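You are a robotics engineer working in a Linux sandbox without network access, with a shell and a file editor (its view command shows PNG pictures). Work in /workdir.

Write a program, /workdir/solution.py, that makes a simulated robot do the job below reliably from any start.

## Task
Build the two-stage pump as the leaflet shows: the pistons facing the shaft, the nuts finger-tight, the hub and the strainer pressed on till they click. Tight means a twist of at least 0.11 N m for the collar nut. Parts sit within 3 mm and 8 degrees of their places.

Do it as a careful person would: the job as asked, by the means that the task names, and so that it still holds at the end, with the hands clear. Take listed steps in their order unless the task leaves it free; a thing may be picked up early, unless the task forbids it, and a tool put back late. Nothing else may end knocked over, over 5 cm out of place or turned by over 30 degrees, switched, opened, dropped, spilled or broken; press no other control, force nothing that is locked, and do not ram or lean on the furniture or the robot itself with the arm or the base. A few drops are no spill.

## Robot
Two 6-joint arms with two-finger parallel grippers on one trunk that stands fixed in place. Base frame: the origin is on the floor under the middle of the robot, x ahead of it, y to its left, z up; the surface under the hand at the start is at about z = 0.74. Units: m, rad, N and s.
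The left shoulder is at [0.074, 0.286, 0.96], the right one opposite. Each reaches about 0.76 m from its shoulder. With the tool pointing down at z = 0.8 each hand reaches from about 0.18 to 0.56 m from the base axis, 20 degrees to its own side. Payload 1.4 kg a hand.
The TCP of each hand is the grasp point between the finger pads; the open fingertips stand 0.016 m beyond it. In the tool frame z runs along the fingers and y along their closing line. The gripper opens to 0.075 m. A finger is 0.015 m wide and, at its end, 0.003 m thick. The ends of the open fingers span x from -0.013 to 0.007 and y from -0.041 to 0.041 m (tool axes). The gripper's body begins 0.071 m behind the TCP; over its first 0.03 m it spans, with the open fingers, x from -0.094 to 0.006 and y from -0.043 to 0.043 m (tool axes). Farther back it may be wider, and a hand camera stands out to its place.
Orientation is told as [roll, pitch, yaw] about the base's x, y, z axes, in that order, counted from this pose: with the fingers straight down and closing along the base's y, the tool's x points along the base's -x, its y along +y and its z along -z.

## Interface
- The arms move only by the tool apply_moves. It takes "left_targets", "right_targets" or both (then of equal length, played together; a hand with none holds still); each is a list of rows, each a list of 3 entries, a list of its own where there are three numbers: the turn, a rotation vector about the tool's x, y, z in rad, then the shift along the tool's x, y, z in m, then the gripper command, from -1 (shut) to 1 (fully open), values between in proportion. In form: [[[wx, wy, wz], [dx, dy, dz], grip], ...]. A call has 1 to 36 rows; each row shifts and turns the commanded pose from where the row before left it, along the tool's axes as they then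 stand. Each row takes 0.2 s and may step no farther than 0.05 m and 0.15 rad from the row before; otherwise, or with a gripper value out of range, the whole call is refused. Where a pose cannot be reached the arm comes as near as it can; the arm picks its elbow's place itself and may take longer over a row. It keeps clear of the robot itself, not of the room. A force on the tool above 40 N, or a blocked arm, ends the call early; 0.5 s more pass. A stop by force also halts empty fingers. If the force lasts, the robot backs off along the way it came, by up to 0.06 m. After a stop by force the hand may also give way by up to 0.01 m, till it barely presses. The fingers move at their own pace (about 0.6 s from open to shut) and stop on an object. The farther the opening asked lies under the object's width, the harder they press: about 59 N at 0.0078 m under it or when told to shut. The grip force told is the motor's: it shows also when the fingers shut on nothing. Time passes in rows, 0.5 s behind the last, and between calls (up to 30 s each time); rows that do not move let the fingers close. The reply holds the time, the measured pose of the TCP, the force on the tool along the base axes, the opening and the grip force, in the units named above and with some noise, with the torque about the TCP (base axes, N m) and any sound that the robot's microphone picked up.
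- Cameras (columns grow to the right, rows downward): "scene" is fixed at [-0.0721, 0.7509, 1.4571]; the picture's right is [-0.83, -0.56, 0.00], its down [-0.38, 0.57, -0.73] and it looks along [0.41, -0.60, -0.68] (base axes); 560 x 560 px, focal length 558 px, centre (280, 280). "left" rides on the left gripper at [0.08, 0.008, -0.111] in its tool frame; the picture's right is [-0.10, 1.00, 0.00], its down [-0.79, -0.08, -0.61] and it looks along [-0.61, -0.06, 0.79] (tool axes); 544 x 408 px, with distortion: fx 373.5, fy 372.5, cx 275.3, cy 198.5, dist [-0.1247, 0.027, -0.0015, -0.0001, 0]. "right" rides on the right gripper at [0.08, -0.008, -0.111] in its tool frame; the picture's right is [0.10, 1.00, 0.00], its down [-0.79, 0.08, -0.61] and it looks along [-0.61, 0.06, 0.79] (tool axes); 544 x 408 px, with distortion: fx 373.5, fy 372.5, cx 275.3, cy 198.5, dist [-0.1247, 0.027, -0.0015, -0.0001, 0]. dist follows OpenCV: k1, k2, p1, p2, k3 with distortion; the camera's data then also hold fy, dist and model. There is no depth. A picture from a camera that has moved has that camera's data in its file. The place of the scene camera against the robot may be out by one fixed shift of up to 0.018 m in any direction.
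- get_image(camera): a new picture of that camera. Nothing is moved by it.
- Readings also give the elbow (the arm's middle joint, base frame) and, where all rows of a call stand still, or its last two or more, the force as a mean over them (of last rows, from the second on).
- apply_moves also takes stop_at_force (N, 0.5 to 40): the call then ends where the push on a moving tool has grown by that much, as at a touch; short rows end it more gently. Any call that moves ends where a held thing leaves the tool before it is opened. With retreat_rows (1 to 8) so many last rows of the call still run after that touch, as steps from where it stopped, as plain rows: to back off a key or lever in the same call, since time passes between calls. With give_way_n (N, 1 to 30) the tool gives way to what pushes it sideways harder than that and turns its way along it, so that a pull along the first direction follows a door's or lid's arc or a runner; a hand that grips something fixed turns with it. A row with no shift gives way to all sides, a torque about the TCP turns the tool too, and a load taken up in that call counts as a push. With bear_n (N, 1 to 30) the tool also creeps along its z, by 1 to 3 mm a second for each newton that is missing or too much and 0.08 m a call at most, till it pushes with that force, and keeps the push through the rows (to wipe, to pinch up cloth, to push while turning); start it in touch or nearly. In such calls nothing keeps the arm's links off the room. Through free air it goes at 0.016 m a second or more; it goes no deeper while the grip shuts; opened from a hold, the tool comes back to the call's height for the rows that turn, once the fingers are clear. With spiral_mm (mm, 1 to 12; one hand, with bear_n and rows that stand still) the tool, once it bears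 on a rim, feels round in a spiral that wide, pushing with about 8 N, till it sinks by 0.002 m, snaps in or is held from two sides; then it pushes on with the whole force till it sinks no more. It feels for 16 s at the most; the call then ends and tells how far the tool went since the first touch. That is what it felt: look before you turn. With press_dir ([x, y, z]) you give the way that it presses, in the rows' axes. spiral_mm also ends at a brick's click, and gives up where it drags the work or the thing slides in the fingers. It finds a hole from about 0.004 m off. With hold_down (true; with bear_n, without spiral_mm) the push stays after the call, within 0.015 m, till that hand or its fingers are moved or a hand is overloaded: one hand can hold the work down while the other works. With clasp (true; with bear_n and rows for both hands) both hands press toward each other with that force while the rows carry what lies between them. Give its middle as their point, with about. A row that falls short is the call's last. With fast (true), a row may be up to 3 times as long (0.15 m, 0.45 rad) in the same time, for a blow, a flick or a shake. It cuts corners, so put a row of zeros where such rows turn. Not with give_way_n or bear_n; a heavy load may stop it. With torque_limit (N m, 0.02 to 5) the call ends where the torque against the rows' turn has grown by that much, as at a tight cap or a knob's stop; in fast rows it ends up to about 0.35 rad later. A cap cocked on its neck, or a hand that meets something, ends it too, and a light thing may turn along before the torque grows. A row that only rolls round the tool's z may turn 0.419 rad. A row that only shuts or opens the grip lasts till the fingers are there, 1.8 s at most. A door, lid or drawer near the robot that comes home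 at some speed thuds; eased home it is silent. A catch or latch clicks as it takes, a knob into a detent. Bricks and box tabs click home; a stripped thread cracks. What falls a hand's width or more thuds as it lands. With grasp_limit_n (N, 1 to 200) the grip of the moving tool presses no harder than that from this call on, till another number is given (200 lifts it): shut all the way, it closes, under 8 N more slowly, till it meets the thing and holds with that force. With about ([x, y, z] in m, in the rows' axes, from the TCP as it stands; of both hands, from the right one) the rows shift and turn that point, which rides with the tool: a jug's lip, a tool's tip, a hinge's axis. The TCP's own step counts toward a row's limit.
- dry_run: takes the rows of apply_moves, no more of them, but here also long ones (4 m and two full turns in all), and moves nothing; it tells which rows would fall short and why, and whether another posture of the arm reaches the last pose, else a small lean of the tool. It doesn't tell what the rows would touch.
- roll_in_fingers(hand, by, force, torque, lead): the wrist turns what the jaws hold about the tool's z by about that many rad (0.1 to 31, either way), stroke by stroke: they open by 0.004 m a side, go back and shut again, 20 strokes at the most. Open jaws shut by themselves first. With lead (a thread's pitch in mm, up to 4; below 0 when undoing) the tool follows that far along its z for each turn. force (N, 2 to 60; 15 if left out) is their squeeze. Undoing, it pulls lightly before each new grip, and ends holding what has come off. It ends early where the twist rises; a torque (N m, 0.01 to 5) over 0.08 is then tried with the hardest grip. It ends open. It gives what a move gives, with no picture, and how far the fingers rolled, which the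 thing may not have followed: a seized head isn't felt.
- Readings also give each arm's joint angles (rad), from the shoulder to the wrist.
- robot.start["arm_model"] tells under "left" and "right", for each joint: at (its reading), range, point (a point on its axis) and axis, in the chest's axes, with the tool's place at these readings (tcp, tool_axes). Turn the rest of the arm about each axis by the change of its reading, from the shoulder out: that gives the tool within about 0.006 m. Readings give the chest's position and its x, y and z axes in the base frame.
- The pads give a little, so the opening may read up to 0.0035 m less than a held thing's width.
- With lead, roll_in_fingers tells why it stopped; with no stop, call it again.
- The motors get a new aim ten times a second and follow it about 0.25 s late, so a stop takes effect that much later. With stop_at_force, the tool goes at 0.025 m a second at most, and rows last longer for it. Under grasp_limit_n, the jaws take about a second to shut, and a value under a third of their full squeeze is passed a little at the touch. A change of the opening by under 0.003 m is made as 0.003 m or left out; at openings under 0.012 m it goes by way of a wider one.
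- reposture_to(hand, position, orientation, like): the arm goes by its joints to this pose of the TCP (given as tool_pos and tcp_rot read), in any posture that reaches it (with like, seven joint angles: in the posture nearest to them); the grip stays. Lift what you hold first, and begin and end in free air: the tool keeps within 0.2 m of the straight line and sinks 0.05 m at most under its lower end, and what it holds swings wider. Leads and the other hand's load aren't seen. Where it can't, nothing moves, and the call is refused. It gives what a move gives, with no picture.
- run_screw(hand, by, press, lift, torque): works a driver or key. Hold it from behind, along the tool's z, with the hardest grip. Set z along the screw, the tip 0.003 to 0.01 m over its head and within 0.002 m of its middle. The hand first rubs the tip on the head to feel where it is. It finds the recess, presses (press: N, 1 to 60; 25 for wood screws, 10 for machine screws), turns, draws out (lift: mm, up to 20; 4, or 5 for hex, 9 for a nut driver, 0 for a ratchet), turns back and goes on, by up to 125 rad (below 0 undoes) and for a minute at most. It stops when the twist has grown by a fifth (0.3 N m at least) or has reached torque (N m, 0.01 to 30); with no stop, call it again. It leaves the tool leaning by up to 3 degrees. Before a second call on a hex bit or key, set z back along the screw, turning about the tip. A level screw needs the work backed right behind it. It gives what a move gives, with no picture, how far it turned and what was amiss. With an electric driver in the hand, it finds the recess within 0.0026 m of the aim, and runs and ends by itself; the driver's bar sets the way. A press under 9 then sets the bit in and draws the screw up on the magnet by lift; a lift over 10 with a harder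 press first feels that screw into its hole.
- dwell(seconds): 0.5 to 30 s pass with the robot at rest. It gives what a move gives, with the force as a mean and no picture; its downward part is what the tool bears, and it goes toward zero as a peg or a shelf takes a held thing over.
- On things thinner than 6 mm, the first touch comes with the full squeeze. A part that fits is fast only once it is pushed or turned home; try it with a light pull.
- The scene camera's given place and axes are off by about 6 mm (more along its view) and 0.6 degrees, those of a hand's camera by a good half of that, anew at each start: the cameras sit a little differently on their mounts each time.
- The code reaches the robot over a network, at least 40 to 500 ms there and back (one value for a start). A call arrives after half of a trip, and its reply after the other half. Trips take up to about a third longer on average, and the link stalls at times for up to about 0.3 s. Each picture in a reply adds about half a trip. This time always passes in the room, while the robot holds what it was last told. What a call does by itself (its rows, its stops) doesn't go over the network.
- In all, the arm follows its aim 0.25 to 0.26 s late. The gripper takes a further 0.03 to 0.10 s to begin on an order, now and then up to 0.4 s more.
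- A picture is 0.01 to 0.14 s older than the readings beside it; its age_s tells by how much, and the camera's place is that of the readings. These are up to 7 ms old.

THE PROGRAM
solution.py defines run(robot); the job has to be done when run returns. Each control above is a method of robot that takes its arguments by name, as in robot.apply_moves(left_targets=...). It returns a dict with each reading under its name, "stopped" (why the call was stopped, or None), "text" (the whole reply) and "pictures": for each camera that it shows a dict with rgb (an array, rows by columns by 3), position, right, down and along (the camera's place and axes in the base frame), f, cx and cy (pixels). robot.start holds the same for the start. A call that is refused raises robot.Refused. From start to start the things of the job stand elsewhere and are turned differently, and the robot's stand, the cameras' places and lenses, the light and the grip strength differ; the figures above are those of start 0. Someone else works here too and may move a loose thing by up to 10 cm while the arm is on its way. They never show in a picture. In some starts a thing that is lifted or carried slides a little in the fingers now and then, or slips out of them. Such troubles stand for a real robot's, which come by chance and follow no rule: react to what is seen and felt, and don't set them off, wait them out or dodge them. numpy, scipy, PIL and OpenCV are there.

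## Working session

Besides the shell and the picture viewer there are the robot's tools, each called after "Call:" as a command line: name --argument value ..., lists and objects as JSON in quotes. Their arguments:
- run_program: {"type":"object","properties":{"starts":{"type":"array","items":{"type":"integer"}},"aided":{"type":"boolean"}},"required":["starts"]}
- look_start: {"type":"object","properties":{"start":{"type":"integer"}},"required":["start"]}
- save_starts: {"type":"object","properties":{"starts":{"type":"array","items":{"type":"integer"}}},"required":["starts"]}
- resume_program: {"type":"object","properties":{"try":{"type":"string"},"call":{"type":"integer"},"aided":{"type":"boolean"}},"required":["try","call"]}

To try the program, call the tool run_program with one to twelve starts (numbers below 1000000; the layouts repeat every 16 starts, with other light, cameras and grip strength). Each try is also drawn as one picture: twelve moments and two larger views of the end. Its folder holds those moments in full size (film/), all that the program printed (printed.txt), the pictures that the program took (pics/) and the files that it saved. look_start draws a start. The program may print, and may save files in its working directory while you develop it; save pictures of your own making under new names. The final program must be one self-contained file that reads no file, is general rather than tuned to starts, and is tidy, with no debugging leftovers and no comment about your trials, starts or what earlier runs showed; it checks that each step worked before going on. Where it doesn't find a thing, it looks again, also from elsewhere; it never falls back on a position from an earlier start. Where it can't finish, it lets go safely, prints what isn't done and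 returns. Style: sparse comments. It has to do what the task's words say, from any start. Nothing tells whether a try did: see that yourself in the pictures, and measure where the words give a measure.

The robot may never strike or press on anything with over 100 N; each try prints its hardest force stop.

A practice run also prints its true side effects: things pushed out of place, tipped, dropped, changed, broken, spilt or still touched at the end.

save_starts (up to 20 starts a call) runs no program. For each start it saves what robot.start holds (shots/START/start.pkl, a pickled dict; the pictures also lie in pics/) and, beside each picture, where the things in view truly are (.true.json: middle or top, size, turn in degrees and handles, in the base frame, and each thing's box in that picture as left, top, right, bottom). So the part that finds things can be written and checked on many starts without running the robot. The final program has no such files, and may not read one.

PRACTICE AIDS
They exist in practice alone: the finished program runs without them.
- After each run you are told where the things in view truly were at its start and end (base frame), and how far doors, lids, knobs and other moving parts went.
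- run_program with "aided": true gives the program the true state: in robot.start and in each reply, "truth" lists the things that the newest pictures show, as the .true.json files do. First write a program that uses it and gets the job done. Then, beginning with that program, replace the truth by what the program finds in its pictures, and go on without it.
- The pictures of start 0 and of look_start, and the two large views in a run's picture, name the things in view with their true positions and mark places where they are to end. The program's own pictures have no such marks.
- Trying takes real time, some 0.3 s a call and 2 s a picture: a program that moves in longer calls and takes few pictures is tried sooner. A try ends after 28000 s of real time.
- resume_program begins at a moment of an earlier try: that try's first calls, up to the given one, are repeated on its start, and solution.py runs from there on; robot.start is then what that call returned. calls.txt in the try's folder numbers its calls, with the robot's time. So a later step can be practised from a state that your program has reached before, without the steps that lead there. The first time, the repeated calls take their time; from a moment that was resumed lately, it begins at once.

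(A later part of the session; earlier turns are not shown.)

```bash
cd /workdir && cat src/60_plan.py src/70_survey.py
```

```text
# ---------------------------------------------------------------- choosing arm, grasp and pose

class Seat:
    """Where a part belongs. On its way down it has to find a hole or pin `mouth` mm above the goal. A light push
    may leave it `short` mm above the goal, and the fingers may be held up by `leeway` mm. The goals move with the
    `anchor`, if there is one."""

    def __init__(self, kind, goals, mouth, short=0, leeway=0, anchor=None):
        self.kind, self.goals, self.anchor = kind, np.array(goals), anchor
        self.mouth, self.short, self.leeway = mouth * MM, short * MM, leeway * MM

    def nearest(self, pose):
        return self.goals[norm(gaps(self.goals, pose[None])).argmin()]

    def follow(self, change):
        if self.kind is SHAFT:
            self.goals = self.goals @ flat(yaw=-yaw_of(change))
        else:
            self.goals = change @ self.goals


class Plan:
    def __init__(self, cost, arm, part, grasp, goal):
        self.cost, self.arm, self.part, self.grasp, self.goal, self.final = cost, arm, part, grasp, goal, False


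def cheapest(plans):
    return min((plan for plan in plans if plan and plan.cost < np.inf), key=lambda plan: plan.cost, default=None)


@functools.cache
def level_grasps(kind):
    grip = kind.grips[0]
    return [grasp for pitch in (0, 7, 14, 20, 26, 32, 40, -12, -24) for grasp in grip.grasps(grip.yaws, pitch * DEG)]


@functools.cache
def rough_grasps(kind):
    """Also shallow, steep and lopsided ones, which do for fetching a part from an awkward place."""
    grasps, first = list(level_grasps(kind)), kind.grips[0]
    for pitch in (46, 52, 60, -36):
        grasps += first.grasps(first.yaws, pitch * DEG)
    for grip in kind.grips:
        for flip in (0, math.pi)[:1 if len(grip.yaws) > 30 else 2]:
            for pitch in (0, 14, 26, 38, -14):
                for rise in (0, 11.5 * MM - grip.low)[:1 + (grip.low < 10 * MM)]:
                    grasps += grip.grasps(grip.yaws, pitch * DEG, 0, flip, rise, 1.0)
        for flip in (0, math.pi):
            for pitch in (0, 14, 26, -14):
                for roll in (12, 20, 27, 33):
                    grasps += grip.grasps(grip.yaws, pitch * DEG, roll * DEG, flip, 0, 1.5 + (roll / 22) ** 2)
    return grasps


def grasps_of(part, rough=False):
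    if part.upright:
        return rough_grasps(part.kind) if rough else level_grasps(part.kind)
    under, grip = math.atan2(-part.pose[2, 1], -part.pose[2, 0]), part.kind.grips[0]
    return [grasp for lean in np.arange(38, 125, 4) * DEG
            for grasp in grip.grasps([under], lean) + grip.grasps([under + math.pi], -lean)]


def lean_cost(poses):
    pitch = np.arcsin(np.clip(-poses[:, 2, 0], -1, 1))
    return np.where(pitch < -0.02, 0.3 + np.abs(pitch / (36 * DEG)) ** 2, np.abs(pitch / (28 * DEG)) ** 2.3)


def strain(arm, poses, lift=0.0):
    """A cost for nearing the arm's limits at the poses and up to `lift` above them; infinite beyond them."""
    joints, room = arm.chain.solve(poses)
    able = np.flatnonzero(room > 0)
    if len(able) and np.any(lift):
        raised = poses[able].copy()
        raised[:, 2, 3] += np.broadcast_to(lift, len(poses))[able]
        room[able] = np.minimum(room[able], arm.chain.solve(raised, joints[able])[1] + 0.03)
    awkward = 0.08 * joints[:, 5] ** 2 + 0.5 * (joints[:, 4] - 1.57) ** 2
    return np.where(room > 0, 4 * np.maximum(0.3 - room, 0) + awkward, np.inf)


def crowding(poses, openings, relief, leeway=0.0):
    """A cost for how near the hand comes to things at the poses; infinite where it would touch."""
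    cost = np.where(relief.rise(poses, BODY_SKIN, 6) < leeway - 4 * MM, 0.0, np.inf)
    for side, skin in FINGER_SKINS.items():
        fingers = poses.copy()
        fingers[:, :3, 3] += poses[:, :3, 1] * side * np.reshape(openings, (-1, 1)) / 2
        for margin, price in ((1.5, np.inf), (3, 1.0), (6, 0.4), (10, 0.15)):
            able = np.flatnonzero(np.isfinite(cost))
            cost[able[relief.rise(fingers[able], skin, margin) > leeway]] += price
    return cost


def pose_costs(arm, kind, places, grasps, others, leeway=0.0):
    """For each place of a part (rows) and each grasp (columns), the cost of having the hand there."""
    poses = (places[:, None] @ np.array([grasp.pose for grasp in grasps])).reshape(-1, 4, 4)
    cost = np.full(len(poses), np.inf)
    away = poses[:, :2, 3] - arm.chain.shoulder[:2]
    spin = np.arctan2(-poses[:, 0, 1], poses[:, 1, 1]) - np.arctan2(away[:, 1], away[:, 0])
    able = np.flatnonzero((poses[:, 2, 2] < -0.4) & (np.cos(spin) > -0.6) & (norm(away - 0.25 * poses[:, :2, 2]) < 0.56))
    lift = np.repeat(others.rise(places, kind.cloud, MARGIN), len(grasps))[able]
    cost[able] = strain(arm, poses[able], np.maximum(lift, 0.02) + HEADROOM) + lean_cost(poses[able])
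    able = np.flatnonzero(np.isfinite(cost))
    cost[able] += crowding(poses[able], np.tile([grasp.opening for grasp in grasps], len(places))[able], others, leeway)
    for failure in arm.failures:
        gap = gaps(poses[able], failure[None])
        cost[able] += 1.2 * (norm(gap[:, :2]) < 0.02) * (norm(gap[:, 3:]) < 0.4)
    return cost.reshape(len(places), len(grasps))


class Planner:
    def __init__(self, arms, scene):
        self.arms, self.scene = arms, scene

    def picks(self, arm, part, others, rough=False):
        """The grasps by which the arm can take the part, the cheapest first, and their costs."""
        grasps = grasps_of(part, rough)
        cost = pose_costs(arm, part.kind, part.pose[None], grasps, others)[0] + [grasp.price for grasp in grasps]
        order = np.argsort(cost)[:np.isfinite(cost).sum()]
        return [grasps[k] for k in order], cost[order]

    def effort(self, part, others, rough=True):
        return min(min(self.picks(arm, part, others, rough)[1], default=np.inf) for arm in self.arms)

    def move(self, part, goals, extra=0.0, leeway=0.0, most=200, rough=False):
        """The cheapest way to take the part to one of the goals, each of which has its own extra cost."""
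        others, plans = self.scene.relief([part]), []
        for arm in self.arms:
            grasps, picks = (column[:most] for column in self.picks(arm, part, others, rough))
            if len(grasps) and len(goals):
                cost = pose_costs(arm, part.kind, goals, grasps, others, leeway) + picks + np.reshape(extra, (-1, 1))
                goal, grasp = np.unravel_index(cost.argmin(), cost.shape)
                plans.append(Plan(cost.min(), arm, part, grasps[grasp], goals[goal]))
        return cheapest(plans)

    def place(self, arm, goals, extra=0.0, leeway=0.0):
        """The cheapest goal for what the arm holds, as it holds it."""
        part, grasp = arm.load, Grasp(inv(arm.hold), arm.opening, arm.opening + 7 * MM)
        if len(goals) == 0:
            return None
        cost = pose_costs(arm, part.kind, goals, [grasp], self.scene.relief([part]), leeway)[:, 0] + extra
        return cheapest([Plan(cost.min(), arm, part, grasp, goals[cost.argmin()])])

    def stands(self, part, upright=True):
        """Poses on free table, with a cost for each."""
        spots, room = self.scene.free_spots(part)
        reach = norm(spots[:, None] - [arm.chain.shoulder[:2] for arm in self.arms])
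        cost = 20 * np.maximum(0.06 - room, 0) + 5 * np.abs(reach - 0.36).min(1) + norm(spots - part.middle[:2]) / 2
        chosen = []
        for bias in (0, 8 * np.maximum(reach.max(1) - 0.42, 0), 4 * norm(spots - part.middle[:2])):
            for _ in range(min(4, len(spots))):
                chosen.append(np.argmin(cost + bias + 9 * (norm(spots[:, None] - spots[chosen]) < 0.05).any(1)))
        yaws, rest = np.arange(0, 360, 30) * DEG, np.eye(4) if upright else part.kind.rests[1]
        poses = [flat(*spots[k], TABLE, yaw) @ rest for k in chosen for yaw in yaws]
        return np.array(poses).reshape(-1, 4, 4), np.repeat(cost[chosen], len(yaws))

    def stages(self, part, seat):
        """Upright poses on free table, with the cost of going on from each to the seat."""
        kind, others, grasps = part.kind, self.scene.relief([part]), level_grasps(part.kind)
        stands, cost = self.stands(part)
        rest = np.full(len(stands), np.inf)
        for arm in self.arms if len(stands) else ():
            seating = pose_costs(arm, kind, seat.goals, grasps, others, seat.leeway).min(0)
            best = np.argsort(seating)[:16]
            rest = np.minimum(rest, (pose_costs(arm, kind, stands, [grasps[k] for k in best], others) + seating[best]).min(1))
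        best = np.argsort(cost + rest)[:min(70, np.isfinite(rest).sum())]
        return stands[best], (cost + rest)[best]

    def staging(self, part, seat):
        return self.move(part, *self.stages(part, seat), most=40, rough=True)

    def relaying(self, part, _):
        """The cheapest way to lay a lying part where it can be stood up."""
        if part.upright:
            return None
        (stands, cost), others = self.stands(part, False), self.scene.relief([part])
        righting = [grasp for grasp in grasps_of(part) if grasp.pose[2, 2] < -0.5]
        cost += np.min([pose_costs(arm, part.kind, stands, righting, others).min(1) for arm in self.arms], 0)
        return self.move(part, stands, cost, most=24)

    def clearing(self, part, _):
        """The cheapest way to set aside a neighbour that keeps the hand off the part."""
        plans, now = [], self.effort(part, self.scene.relief([part]))
        for other in self.scene.loose():
            if now > 3 and other is not part and other.kind is not BOARD and norm(other.middle - part.middle) < 0.2:
                then = self.effort(part, self.scene.relief([part, other]))
                if then < now - 2:
                    stands, cost = self.stands(other, other.upright)
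                    far = norm(stands[:, :2, 3] - part.middle[:2]) > 0.15
                    plans.append(self.move(other, stands[far], cost[far] + then, most=24, rough=True))
        return cheapest(plans)

    def shut_in(self):
        """The loose parts that would be hard to take once the pump has grown."""
        grid = slab(-0.06, 0.06, -0.06, 0.06, 0.103)
        built = [carry(self.scene.pump, grid[norm(grid[:, :2]) < 0.06]), carry(self.scene.on_pump(z=107), HUB.skin)]
        for part in self.scene.loose():
            now = self.scene.relief([part])
            later = Relief(built, now)
            if part.kind not in (BOARD, IDLER, SHAFT) and self.effort(part, later, False) > 3:
                if self.effort(part, later) > max(self.effort(part, now) + 1, 4):
                    yield part

    def choose(self, seat, parts, direct=True):
        """The next move toward filling the seat with one of the parts."""
        best = cheapest(self.move(part, seat.goals, leeway=seat.leeway) for part in parts if direct and part.upright)
        if best:
            best.final = True
        for detour, price in ((self.staging, 2.0), (self.clearing, 6.0), (self.relaying, 11.0)):
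            if not best or best.cost > price + 2:
                plan = cheapest(detour(part, seat) for part in parts)
                if plan:
                    plan.cost += price
                    best = cheapest([best, plan])
        if not best:
            raise Trouble(f"no way is found to take the {seat.kind.name}")
        return best
# ---------------------------------------------------------------- looking around

def heading_of(arm, point):
    away = np.asarray(point)[:2] - arm.chain.shoulder[:2]
    return math.atan2(away[1], away[0])


def gaze(arm, point, height, rotation):
    """The tool pose at that height from which the camera sees the point beside the fingertips."""
    ray, eye = rotation @ [-0.42, 0, 0.91], rotation @ arm.mount[:3, 3]
    return frame(point - ray * (point[2] - height - eye[2]) / ray[2] - eye, rotation)


def leaning(heading, yaw, outward, sideways=0.0):
    return rot(Z * heading) @ rot([sideways, -outward, 0]) @ rot(Z * yaw) @ DOWN


def scan_for_pump(view):
    """Likely poses of the pump housing, the best first."""
    offsets = np.mgrid[-0.16:0.16:0.004, -0.2:0.2:0.004].reshape(2, -1).T
    found, layers = [], view.layers()
    for yaw in np.arange(-20, 21, 5) * DEG:
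        pose = flat(0.45, 0.04, TABLE, yaw)
        _, points, _, normals, _ = (column[::4] for column in view.edges(HOUSING, pose))
        pixels = view.pixels(points + np.pad(offsets, ((0, 0), (0, 1)))[:, None])
        cell = np.clip(np.round(pixels), 0, np.array(view.rgb.shape[1::-1]) - 1).astype(int)
        score = (layers[layer_of(normals), cell[..., 1], cell[..., 0]] * view.shows(pixels)).mean(1)
        for _ in range(3):
            k = score.argmax()
            found.append((score[k], shifted(pose, np.r_[offsets[k], 0])))
            score[norm(offsets - offsets[k]) < 0.015] = -1
    return [pose for _, pose in sorted(found, key=lambda pair: -pair[0])[:10]]


class Survey:
    """Finds the pump, measures both arms against it, and finds the parts."""

    def __init__(self, arms, scene):
        self.arms, self.scene, self.views, self.round = arms, scene, [], 0
        self.blanket = Relief([slab(0.1, 0.7, -0.7, 0.7, 0.86), slab(0.66, 0.9, -0.7, 0.7, 0.95),
                               slab(0.71, 0.9, -0.7, 0.7, 1.05)], scene.ground)

    def park(self, arm, relief):
        heading = math.copysign(55 * DEG, arm.chain.shoulder[1])
        pose = frame(np.r_[arm.chain.shoulder[:2] + polar(0.27, heading), 0.96], leaning(heading, 0, 0.1))
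        if norm(arm.pose[:3, 3] - pose[:3, 3]) > 0.03:
            arm.travel(pose, relief)

    def make_way(self, arm, relief):
        for other in self.arms:
            if other is not arm:
                self.park(other, relief)

    def measure_camera(self, arm):
        views = [arm.look()]
        for width in (0.04, 0.015):
            arm.open(width)
            views.append(arm.look())
        quality = arm.find_mount(views)
        note("mount", arm.side, quality, untwist(inv(arm.told_mount) @ arm.mount) * 1e3)  #dbg
        arm.open(0)
        arm.sight = arm.look()

    def first_sight(self, arm, view):
        """Fits the pump while the arm's errors are still unknown."""
        fits = []
        for pose in scan_for_pump(view):
            about = pose @ frame(Z * 0.03)
            fit = best_fit([(view, HOUSING, pose, ())], about, sizes(20, 4), (12, 8, 5, 3, 2), scatter(sizes(4, 3), 4), 0.55)
            fits.append((fit.quality, fit.move @ pose))
            if fit.quality > 0.55:
                break
        quality, pose = max(fits, key=lambda pair: pair[0])
        note("first sight", arm.side, quality, untwist(pose))  #dbg
        if quality < 0.47:
            return False
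        if self.scene.pump is None:
            self.scene.pump = flat(*pose[:2, 3], TABLE, yaw_of(pose))
        fit = Fit([(view, HOUSING, pose, ())], frame(view.tool[:3, 3]), sizes(10, 3), (3, 2))
        arm.chain.learn(view.joints, view.reading, self.scene.pump @ inv(fit.move @ pose) @ view.tool, fit.info)
        return True

    def measure_arm(self, arm):
        rounds = [(0, 0.96, 0.15, 0), (-45, 0.89, 0.45, 0.1), (-90, 0.95, 0.1, -0.12), (-50, 0.9, -0.1, 0.12),
                  (-5, 0.89, 0.4, -0.12), (40, 0.97, 0.35, 0.15), (90, 0.9, 0.2, -0.05), (35, 0.9, 0.0, -0.12)]
        for yaw, height, outward, sideways in rounds:
            centre = np.r_[(0.45, 0.04) if self.scene.pump is None else self.scene.pump[:2, 3], 0.78]
            poses = np.array([gaze(arm, centre, height, leaning(heading_of(arm, centre), yaw * DEG, outward + more, sideways))
                              for more in np.arange(0, 0.5, 0.05)])
            able = np.flatnonzero(arm.chain.solve(poses)[1] > 0.05)
            if len(able) == 0:
                continue
            try:
                arm.travel(poses[able[0]], self.blanket)
            except Trouble:
                continue
            view = arm.look()
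            self.views.append(view)
            if not arm.chain.sightings:
                self.first_sight(arm, view)
                continue
            fit = best_fit([(view, HOUSING, self.scene.pump, ())], frame(view.tool[:3, 3]), sizes(10, 2),
                           (12, 8, 5, 3, 2), scatter(sizes(3, 1), 8), 0.55)
            note("pump", arm.side, fit.quality, fit.state * 1e3)  #dbg
            if fit.quality > 0.45:
                arm.adjust(view, fit)
        if len(arm.chain.sightings) < 4:
            raise Failure("the pump housing can't be found")

    def centre_on_robot(self):
        """Moves the pump in the model to where it leaves the shoulders at their given places."""
        given = np.array([arm.chain.shoulder for arm in self.arms])
        found = np.array([carry(arm.chain.base, arm.chain.shoulder) for arm in self.arms])
        turn = wrap(math.atan2(*np.diff(given, axis=0)[0, 1::-1]) - math.atan2(*np.diff(found, axis=0)[0, 1::-1]))
        move = flat(*given.mean(0)[:2], 0, turn) @ flat(*-found.mean(0)[:2])
        self.scene.pump = move @ self.scene.pump
        for arm in self.arms:
            arm.chain.rebase(move)
            arm.offset = np.eye(4)

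    def worth(self, view, spots):
        """How well a view shows each of the spots."""
        rays = view.pose[:3, 3] - spots
        seen = view.shows(view.pixels(spots + 0.02 * np.array([X, Y, -X, -Y, 2 * Z])[:, None])).all(0)
        seen &= view.clear(spots, [(HOUSING, self.scene.pump)])
        return seen * np.minimum(1, (0.31 / norm(rays)) ** 2 * unit(rays)[:, 2] / 0.8) * (norm(rays) < 0.4)

    def viewpoints(self, spots, need):
        """Arms and tool poses that show each of the spots as well as it needs."""
        options, worth = [], []
        for arm in self.arms:
            poses = np.array([frame(np.r_[arm.chain.shoulder[:2] + polar(radius, heading), 0.91],
                                    leaning(heading, yaw * DEG, outward))
                              for heading in (np.arange(-90, 91, 15) + 6 * self.round % 15) * DEG
                              for radius in (0.2, 0.27, 0.34, 0.41, 0.48)
                              for yaw in np.arange(-80, 81, 40) + 17 * self.round % 40 - 17 for outward in (-0.25, 0, 0.25)])
            view = copy.copy(arm.sight)
            for pose in poses[(self.blanket.rise(poses, hand_cloud(0), MARGIN) < -0.01) & (strain(arm, poses) < 0.9)]:
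                view.pose = pose @ arm.mount
                options.append((arm, pose))
                worth.append(self.worth(view, spots))
        worth, chosen = np.array(worth), []
        while (gain := np.minimum(worth, need).sum(1)).max() > 0.012 * len(spots):
            chosen.append(options[gain.argmax()])
            need = np.maximum(need - worth[gain.argmax()], 0)
            worth[gain.argmax()] = 0
        note("views", len(chosen), need.mean(), (need > 0.3).mean())  #dbg
        return sorted(chosen, key=lambda option: -heading_of(option[0], option[1][:, 3]) * option[0].chain.shoulder[1])

    def locate(self, arm, view, shift=3, turn=1):
        """Corrects the tool's pose by the pump, if the view shows enough of it."""
        scene = self.scene
        marks = [(HOUSING, scene.pump)] + [part.solid for kind in (PLATE, CARRIER) for part in scene.fitted(kind)]
        if not view.shows(view.pixels(carry(scene.pump, HOUSING.points[::20]))).mean() > 0.15:
            return False
        others = self.nearby(arm, view)
        sights = [(view, shape, pose, [other for other in others if other[1] is not pose]) for shape, pose in marks]
        sigma = sizes(shift, turn)
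        fit = best_fit(sights, frame(view.tool[:3, 3]), sigma, (9, 4, 2), scatter(sigma * 0.6, 4), 0.5)
        note("  pump", fit.quality, fit.count, fit.state * 1e3, fit.spread * 1e3)  #dbg
        found = fit.quality > 0.42 and fit.weakest > 0.25 and fit.count > 60
        if found:
            arm.adjust(view, fit)
        show(view, "pump", sights)  #dbg
        return found

    def nearby(self, arm, view, without=()):
        """The solids that may hide something in this arm's view."""
        held = [(arm.load.kind.shape, view.tool @ arm.hold)] if arm.load and arm.load not in without else []
        return held + [solid for solid in self.scene.solids([arm.load, *without])
                       if norm(solid[1][:2, 3] - view.tool[:2, 3]) < 0.16 + solid[0].radius]

    def tour(self, spots, need, done):
        """Looks over the spots till `done()` says that it is enough."""
        chosen = self.viewpoints(spots, need)
        self.round += 1
        for arm in sorted(self.arms, key=lambda arm: -sum(owner is arm for owner, _ in chosen)):
            for pose in (pose for owner, pose in chosen if owner is arm and not done()):
                try:
                    self.make_way(arm, self.blanket)
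                    arm.travel(pose, self.blanket)
                except Trouble as trouble:
                    note(trouble)  #dbg
                    continue
                view = arm.look()
                self.locate(arm, view)
                take_stock(view, self.scene)
                show(view, "stock", [(view, *part.solid, ()) for part in self.scene.loose()])  #dbg
        return done()

    def spots(self, centre=(0.44, 0.03), span=(0.24, 0.53)):
        grid = np.mgrid[-span[0]:span[0]:0.025, -span[1]:span[1]:0.025].reshape(2, -1).T + centre
        grid = grid[[self.scene.in_reach(spot) for spot in grid]]
        return np.c_[grid, self.scene.floor.heights[self.scene.floor.cells(grid)] + 0.012]

    def find_parts(self):
        scene, spots = self.scene, self.spots()
        need = np.full(len(spots), 0.75)
        while self.views:
            view = self.views.pop()
            view.arm.place(view)
            if len(self.views) % 2 and self.locate(view.arm, view):
                take_stock(view, scene)
                need = np.maximum(need - self.worth(view, spots) * 0.7, 0)
        for _ in range(3):
            if self.tour(spots, need, lambda: not scene.missing()):
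                break
            note("missing", [kind.name for kind in scene.missing()])  #dbg
            need = np.full(len(spots), 0.9)
        corners = carry(scene.pump, HOUSING.hull)[:, :2]
        scene.patch = ConvexHull(np.vstack([corners] + [part.middle[:2] for part in scene.parts])).equations

    def search(self, kind, place):
        """Looks for a part that has gone: first around its last place, then everywhere."""
        def done():
            return kind not in self.scene.missing()

        for spots in (self.spots(place[:2], (0.13, 0.13)), self.spots(), self.spots()):
            if done() or self.tour(spots, np.full(len(spots), 1.3), done):
                return
        if not self.scene.loose(kind):
            raise Failure(f"no {kind.name} can be found")

    def calibrate(self):
        for arm in self.arms:
            self.park(arm, self.blanket)
            self.measure_camera(arm)
        for arm in self.arms:
            self.make_way(arm, self.blanket)
            self.measure_arm(arm)
        for _ in range(3):
            self.centre_on_robot()
        self.scene.sort_out()
        note("pump at", untwist(self.scene.pump), [arm.chain.errors * 1e3 for arm in self.arms])  #dbg
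```

```bash
cd /workdir && cat src/75_handle.py src/77_nuts.py
```

```text
# ---------------------------------------------------------------- taking, setting down and fitting one part

class Handler:
    def __init__(self, survey, planner):
        self.survey, self.planner, self.scene, self.arms = survey, planner, survey.scene, survey.arms

    def see_part(self, arm, view, part, spread):
        """Fits a resting part; what it seems to be off in height is put down to the arm."""
        others = self.survey.nearby(arm, view, [part])
        fit = refit(view, part.kind, part.pose, others, spread)
        note("  part", fit.quality, fit.weakest, fit.count, fit.state * 1e3)  #dbg
        show(view, "part", [(view, part.kind.shape, fit.move @ part.pose, others)])  #dbg
        if fit.quality < 0.33:
            return False
        part.pose = fit.move @ part.pose
        if part.kind is PLATE:
            spin_plate(view, part, others)
        if part.upright:
            part.pose = shifted(part.pose, -Z * fit.state[2])
            arm.offset = frame(-Z * fit.state[2]) @ arm.offset
        return True

    def see_held(self, arm, view, loose=False):
        """Fits the part in the fingers, where it may have slid."""
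        part, kind, pose = arm.load, arm.load.kind, view.tool @ arm.hold
        axis = pose[:3, 2]
        across = unit(np.cross(view.tool[:3, 1], axis))
        about = frame(carry(view.tool, Z * 0.01), np.c_[across, np.cross(axis, across), axis])
        sights = [(view, kind.shape, pose, self.survey.nearby(arm, view, [part]))]
        spin = 2 if kind.period else 0
        fit = Fit(sights, about, sizes((1.2, 0.4, 1.2), (0.3, 0.8, spin)), (5, 3, 2))
        sigma = sizes((3, 2, 3), (15, 5, 8)) if loose else sizes((3, 0.5, 4), (0.5, 6, 2 * spin))
        wide = best_fit(sights, about, sigma, (10, 6, 3, 2), scatter(sigma, 24 if loose or fit.quality < 0.4 else 4))
        note("  held", fit.quality, fit.count, fit.state * 1e3, "wide", wide.quality, wide.state * 1e3)  #dbg
        if wide.quality > fit.quality + 0.04:
            fit = wide
        part.pose = fit.move @ pose
        if kind is PLATE:
            part.pose = Fit([(view, PLATE_HOLES, part.pose, sights[0][3] + [(PLATE_BOSS, part.pose)])], part.pose,
                            sizes(0, (0, 0, 2)), (5, 3, 2)).move @ part.pose
        show(view, "held", [(view, kind.shape, part.pose, sights[0][3])])  #dbg
        if fit.quality < 0.25:
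            raise Trouble(f"the {kind.name} isn't seen in the hand")
        arm.hold = inv(view.tool) @ part.pose

    def see_fitted(self, arm, view, part):
        """Follows a fitted part, which may lean and turn in its play."""
        kind, others = part.kind, self.survey.nearby(arm, view, [part])
        if kind is SHAFT and not self.scene.fitted(ECCENTRIC):
            poses = [part.pose @ flat(yaw=k * kind.period) for k in range(10)]
            scores = 0.6 * part.spins + spin_scores(view, kind.shape, poses, others)
            note("  throw", scores - scores.max())  #dbg
            part.pose, part.spins = poses[scores.argmax()], np.roll(scores, -scores.argmax())
        sigma = sizes(0.3, (0.7, 0.7, 4 if kind.period else 0))
        starts = [sizes(0, (0, 0, turn)) for turn in ((0, 9, -9, 18) if kind in (IDLER, HUB) else (0,))]
        if kind is NUT:
            sigma = sizes((0.3, 0.3, 4), (0, 0, 20))
            starts = [sizes((0, 0, drop), (0, 0, turn)) for drop in (0, -2.5) for turn in (0, 20, -20)]
        fit = best_fit([(view, kind.shape, part.pose, others)], part.pose, sigma, (6, 3, 2), starts)
        note("  fitted", kind.name, fit.quality, fit.count, fit.state * 1e3, untwist(inv(self.scene.pump) @ fit.move @ part.pose) * 1e3)  #dbg
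        show(view, "fitted", [(view, kind.shape, fit.move @ part.pose, others)])  #dbg
        if fit.quality > 0.3:
            part.pose = fit.move @ part.pose
        return fit.quality > 0.3

    def approach(self, plan):
        """Looks at the part from above; tells whether the plan still holds."""
        arm, part, scene = plan.arm, plan.part, self.scene
        relief, pose = scene.relief(), part.pose @ plan.grasp.pose
        self.survey.make_way(arm, relief)
        height = max(relief.rise(pose[None], hand_cloud(SPAN), MARGIN)[0] + 0.015, 0.045)
        arm.travel(shifted(pose, Z * height), relief, plan.grasp.opening + 0.03)
        view = arm.look()
        self.survey.locate(arm, view)
        seen = take_stock(view, scene, close=True)
        show(view, "stock", [(view, *other.solid, ()) for other in scene.loose()])  #dbg
        note("  seen", [other.kind.name for other in seen], gaps((part.pose @ plan.grasp.pose)[None], pose[None])[0] * 1e3)  #dbg
        if part not in seen and not self.see_part(arm, view, part, 5):
            part.belief = 0
            scene.sort_out()
            self.survey.search(part.kind, part.middle)
            return False
        cost = pose_costs(arm, part.kind, part.pose[None], [plan.grasp], scene.relief([part]))[0, 0]
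        moved = gaps((part.pose @ plan.grasp.pose)[None], pose[None])[0]
        return cost < plan.cost + 0.8 and norm(moved[:3]) < 0.02 and norm(moved[3:]) < 0.25

    def grab(self, plan):
        arm, part, grasp = plan.arm, plan.part, plan.grasp
        pose = part.pose @ grasp.pose
        arm.failures.append(pose)
        height = max(self.scene.relief().rise(pose[None], hand_cloud(grasp.opening), 8)[0], 0) + 5 * MM
        arm.grip = grip_for(grasp.opening)
        arm.nudge(shifted(pose, Z * height))
        for _ in range(2):
            if not self.see_part(arm, arm.look(), part, 2.5):
                raise Trouble(f"the {part.kind.name} isn't where it was")
            pose = part.pose @ grasp.pose
            far = norm(arm.gap(pose)[:2]) > 4 * MM
            arm.settle(shifted(pose, Z * height), MM, 3)
            if not far:
                break
        if arm.sink(pose) > 2.5 * MM:
            raise Trouble(f"the fingers meet something by the {part.kind.name}")
        hold = inv(arm.pose) @ part.pose
        arm.shut(6 if part.kind is SPIDER else 200)
        note("  closed", arm.opening * 1e3, grasp.width * 1e3, untwist(hold @ grasp.pose) * 1e3, arm.force)  #dbg
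        if not -6 * MM < arm.opening - grasp.width < 3 * MM or arm.opening < 1.5 * MM:
            arm.open(grasp.opening)
            raise Trouble(f"the fingers miss the {part.kind.name}")
        hold[1, 3] = inv(grasp.pose)[1, 3]
        arm.take(part, hold)
        arm.shift(Z * 0.012)
        arm.check_load()
        self.see_held(arm, arm.look(), loose=grasp.price > 0.9)
        arm.failures.pop()

    def release(self, arm):
        part = arm.load
        arm.relax()
        part.pose = arm.pose @ arm.hold
        arm.open(arm.opening + 8 * MM)
        arm.load = None
        rise = Relief([carry(part.pose, part.kind.skin)]).rise(arm.pose[None], arm.cloud(), 8)[0]
        arm.shift(Z * (max(rise, 0) + 8 * MM))

    def set_down(self, arm, goal):
        part, relief = arm.load, self.scene.relief([arm.load])
        arm.travel(shifted(goal, Z * 0.015) @ inv(arm.hold), relief)
        self.see_held(arm, arm.look())
        arm.settle(shifted(goal, Z * 0.008) @ inv(arm.hold), 2 * MM)
        arm.press(4, 0.014)
        arm.check_load()
        note("  down", self.height(arm, goal) * 1e3)  #dbg
        self.release(arm)
        part.pose = shifted(goal, (part.pose[:3, 3] - goal[:3, 3]) * [1, 1, 0])
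        part.belief, part.range, part.spins = 5.0, 0.3, 0.0
        self.scene.sort_out()

    def put_aside(self, arm, seat=None):
        """Sets down what the arm holds, upright if it can."""
        part, planner = arm.load, self.planner
        plan = seat and seat.kind is part.kind and planner.place(arm, *planner.stages(part, seat))
        plan = plan or planner.place(arm, *planner.stands(part))
        plan = plan or len(part.kind.rests) > 1 and planner.place(arm, *planner.stands(part, False))
        if not plan:
            raise Failure(f"the {part.kind.name} can't be set down as it is held")
        self.set_down(arm, plan.goal)

    def fetch(self, seat, parts=None):
        """Ends with a part held so that it can go to the seat. Given parts are only stood where that is easy."""
        for _ in range(10):
            if not self.scene.loose(seat.kind):
                self.survey.search(seat.kind, self.scene.pump[:3, 3])
            plan = self.planner.choose(seat, parts or self.scene.loose(seat.kind), not parts)
            arm, part = plan.arm, plan.part
            note(part.kind.name, arm.side, plan.cost, plan.final, "tool", (part.pose @ plan.grasp.pose)[2, :2] / -DEG, part.middle, plan.grasp.width * 1e3)  #dbg
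            if not self.approach(plan):
                if parts and part not in self.scene.parts:
                    return None
                continue
            self.grab(plan)
            direct = plan.final and self.planner.place(arm, seat.goals, leeway=seat.leeway)
            if direct:
                return direct
            planned = not plan.final and self.planner.place(arm, plan.goal[None])
            if planned and planned.cost < plan.cost:
                self.set_down(arm, plan.goal)
            else:
                self.put_aside(arm, seat)
            if parts and part in parts and part.upright:
                return None
        raise Trouble(f"the {seat.kind.name} can't be taken")

    @staticmethod
    def height(arm, goal):
        return (arm.pose @ arm.hold)[2, 3] - goal[2, 3] + max(arm.force[2], 0) / RIGIDITY

    def sight(self, arm, seat):
        """Sees pump, held part and seat anew; gives the goal."""
        arm.check_load()
        view = arm.look()
        self.survey.locate(arm, view)
        self.see_held(arm, view)
        if seat.anchor:
            before = seat.anchor.pose
            self.see_fitted(arm, view, seat.anchor)
            seat.follow(seat.anchor.pose @ inv(before))
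        return seat.nearest(arm.load.pose)

    def align(self, arm, seat, height, within):
        """Brings the held part over its seat, by what the camera sees of both."""
        for _ in range(3):
            goal = self.sight(arm, seat)
            gap = gaps(shifted(goal, Z * height)[None], (arm.pose @ arm.hold)[None])[0]
            note("  align", gap * 1e3)  #dbg
            if norm(gap[:2]) < within and norm(gap[3:]) < 25 * within:
                break
            arm.settle(shifted(goal, Z * height) @ inv(arm.hold), 0.7 * within, 4)
            if norm(gap[:2]) < 2 * within and norm(gap[3:]) < 50 * within:
                break
        return goal

    def lower(self, arm, goal, short):
        """Presses lightly for as long as the part sinks; tells whether it has come near enough to the goal."""
        before = np.inf
        while before - 1.5 * MM > (height := self.height(arm, goal)) > short + 2.5 * MM:
            before = height
            arm.press(6, height)
            arm.check_load()
            note("  press", self.height(arm, goal) * 1e3, gaps(goal[None], (arm.pose @ arm.hold)[None])[0] * 1e3, arm.force, sounds(arm))  #dbg
        return height <= short + 2.5 * MM

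    def insert(self, arm, seat, goal):
        """Lowers the held part till it bears on its seat; gives the goal."""
        part, relief = arm.load, self.scene.relief([arm.load])
        height = max(relief.rise(goal[None], part.kind.cloud, 4)[0], seat.mouth) + 7 * MM
        arm.travel(shifted(goal, Z * height) @ inv(arm.hold), relief)
        goal, height = self.align(arm, seat, height, 1.2 * MM), seat.mouth + 3 * MM
        arm.sink(shifted(goal, Z * height) @ inv(arm.hold))
        for attempt in range(4):
            height = max(height, self.height(arm, goal))
            goal = self.align(arm, seat, height, 0.5 * MM)
            if self.lower(arm, goal, seat.short):
                return goal
            arm.press(8, spiral_mm=2 + attempt)
            note("  spiral", self.height(arm, goal) * 1e3, arm.force, sounds(arm))  #dbg
            if self.lower(arm, goal, seat.short):
                return goal
            height = self.height(arm, goal) + 3 * MM
            arm.relax()
            arm.shift(Z * 4 * MM)
        raise Trouble(f"the {part.kind.name} doesn't go into its place")

    def push(self, part, width, force):
        """Pushes on a fitted part with the fingertips `width` apart; tells how far above its place it stays."""
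        top, others = part.kind.height / MM, self.scene.relief([part])
        grasps = [grasp for pitch in (0, 7, 14, 20, 26, 32, 40)
                  for grasp in Grip(width, top, top + 8, slack=0).grasps(turns(15), pitch * DEG)]
        poses, plans = part.pose @ np.array([grasp.pose for grasp in grasps]), []
        for arm in self.arms:
            cost = pose_costs(arm, part.kind, part.pose[None], grasps, others)[0] + 0.3 * norm(gaps(poses, arm.pose[None]))
            plans.append(Plan(cost.min(), arm, part, grasps[cost.argmin()], poses[cost.argmin()]))
        if not (plan := cheapest(plans)):
            raise Failure(f"no hand has room to push the {part.kind.name} home")
        arm, relief, above = plan.arm, self.scene.relief(), shifted(plan.goal, Z * 0.012)
        self.survey.make_way(arm, relief)
        arm.travel(above, relief, width * MM)
        self.survey.locate(arm, arm.look())
        arm.settle(above, MM, 3)
        arm.press(force, 0.012)
        height = max(arm.force[2], 0) / RIGIDITY - arm.gap(plan.goal)[2]
        note("  pushed", height * 1e3, arm.force, sounds(arm))  #dbg
        arm.relax()
        arm.shift(Z * 0.015)
        return height

    def recover(self):
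        """Frees the hands after a mishap."""
        for arm in self.arms:
            part = arm.load
            if part and arm.holding:
                self.put_aside(arm)
            elif part:
                arm.load, part.belief, part.pose = None, 0, arm.pose @ arm.hold
                self.scene.sort_out()
                self.survey.search(part.kind, part.middle)
            rise = self.scene.relief().rise(arm.pose[None], arm.cloud(), MARGIN)[0]
            if rise > 0:
                arm.shift(Z * (rise + HEADROOM))
# ---------------------------------------------------------------- running a nut down its stud

THREAD, TIGHT, NOTCH = 1.25 * MM, 0.22, 15 * DEG
STROKES = [NUT.grips[0].grasps([30 * DEG], pitch * DEG)[0] for pitch in (0, 7, 14, 20, 26, 32, 40, -12)]


class Spanner:
    """Turns a nut with the fingers, in strokes about the stud. Angles count clockwise from a stroke's beginning."""

    def __init__(self, handler, nut, level):
        self.handler, self.nut, self.level = handler, nut, level
        others, options = handler.scene.relief([nut]), []
        places = np.array([nut.pose @ flat(yaw=-k * NOTCH) for k in range(24)])
        for arm in handler.arms:
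            cost = pose_costs(arm, NUT, places, STROKES, others)
            for notches, price in ((12, 0.0), (8, 0.3), (4, 1.2)):
                worst = np.max([np.roll(cost, -k, 0) for k in range(notches + 1)], 0) + price
                options.append((worst.min(), arm, notches, *np.unravel_index(worst.argmin(), worst.shape)))
        cost, self.arm, notches, first, grasp = min(options, key=lambda option: option[0])
        if cost == np.inf:
            raise Failure("no hand has room to turn the nut")
        self.sweep, self.grasp, self.yaw = notches * NOTCH, STROKES[grasp], yaw_of(places[first])
        self.angle, self.bias = -first % 4 * NOTCH, np.zeros(3)
        note("spanner", self.arm.side, cost, notches * 15, "pitch", self.grasp.pose[2, 0] / -DEG)  #dbg

    @property
    def height(self):
        return self.nut.pose[2, 3] - self.level

    def tool(self, angle, sunk=0.0):
        x, y, z = self.nut.pose[:3, 3]
        return flat(x, y, max(z - sunk, self.level), self.yaw - angle) @ self.grasp.pose

    def see(self):
        view = self.arm.look()
        self.handler.survey.locate(self.arm, view)
        if not self.handler.see_fitted(self.arm, view, self.nut):
            raise Trouble("the nut isn't seen on its stud")

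    def reach(self):
        arm, relief = self.arm, self.handler.scene.relief()
        self.handler.survey.make_way(arm, relief)
        arm.travel(shifted(self.tool(self.angle), Z * 0.017), relief, self.grasp.opening)
        self.see()
        arm.settle(shifted(self.tool(self.angle), Z * 0.014), MM, 3)
        if arm.sink(self.tool(self.angle), MM) > 3 * MM:
            raise Trouble("the fingers meet something by the nut")
        self.bias = (arm.aim[:3, 3] - arm.pose[:3, 3]) / 2

    def arc(self, start, end, step, sunk=0.0):
        count = int(abs(end - start) / step) + 1
        return [shifted(self.tool(angle, sunk), self.bias) for angle in np.linspace(start, end, count + 1)[1:]]

    def spin(self, turn):
        """Quick strokes, each with a light push, while the nut is still well above its seat."""
        aims, grips = [self.arm.aim], []
        for stroke in range(max(int(turn / self.sweep), 1)):
            sunk = THREAD * (stroke + 1) * self.sweep / math.tau
            fore, back = self.arc(self.angle, self.sweep, 0.425, sunk + 0.5 * MM), self.arc(self.sweep, 0, 0.425, sunk)
            aims += aims[-1:] + fore + 2 * fore[-1:] + back
            grips += [-1] * (len(fore) + 2) + [grip_for(self.grasp.opening)] * (len(back) + 1)
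            self.angle = 0.0
        if not self.arm.move(aims[1:], grips, fast=True):
            raise Trouble("the nut doesn't run freely")
        self.bias += self.arm.gap(self.tool(0, sunk))[:3] / 2

    def pull(self):
        """A slow stroke; tells how far it went before the twist stopped it."""
        arm, start = self.arm, self.angle
        fore = [arm.aim] + self.arc(start, self.sweep, 0.14)
        arm.move(fore, [-1] * len(fore), torque_limit=TIGHT)
        self.angle = self.sweep / 2 + yaw_of(self.tool(self.sweep / 2) @ inv(arm.pose))
        note("  pull", start / DEG, self.angle / DEG, arm.opening * 1e3, np.array(arm.reply[arm.side + "_wrist_torque"]), arm.force, arm.reply["stopped"], sounds(arm))  #dbg
        return self.angle - start if "torque" in (arm.reply["stopped"] or "") else np.inf

    def regrip(self):
        start, self.angle = self.angle, wrap(self.angle, 60 * DEG)
        back = [self.arm.aim] + self.arc(start, self.angle, 0.425)
        self.arm.move(back, [grip_for(self.grasp.opening)] * len(back), fast=True)
        self.bias += self.arm.gap(self.tool(self.angle))[:3] / 2

    def finish(self):
        """Slow strokes till the twist stops two in a row, the second one at once."""
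        before = np.inf
        for _ in range(int(3 * math.tau / self.sweep) + 4):
            went = self.pull()
            if before < np.inf and went < 12 * DEG:
                return True
            before = went
            if self.angle > self.sweep - 20 * DEG:
                self.regrip()
        return False

    def tighten(self):
        self.reach()
        for _ in range(8):
            if self.height < 2.4 * MM:
                break
            self.spin(min((self.height - 1.6 * MM) / THREAD, 2) * math.tau)
            self.see()
            note("  spun", self.height * 1e3, self.bias * 1e3, self.arm.reply["time_s"])  #dbg
        tight = self.finish()
        self.arm.open(self.grasp.opening)
        self.see()
        self.arm.shift(Z * 0.017)
        note("  tight", tight, self.height * 1e3)  #dbg
        if not tight or self.height > 3 * MM:
            raise Trouble("the nut isn't tight on the carrier")
```

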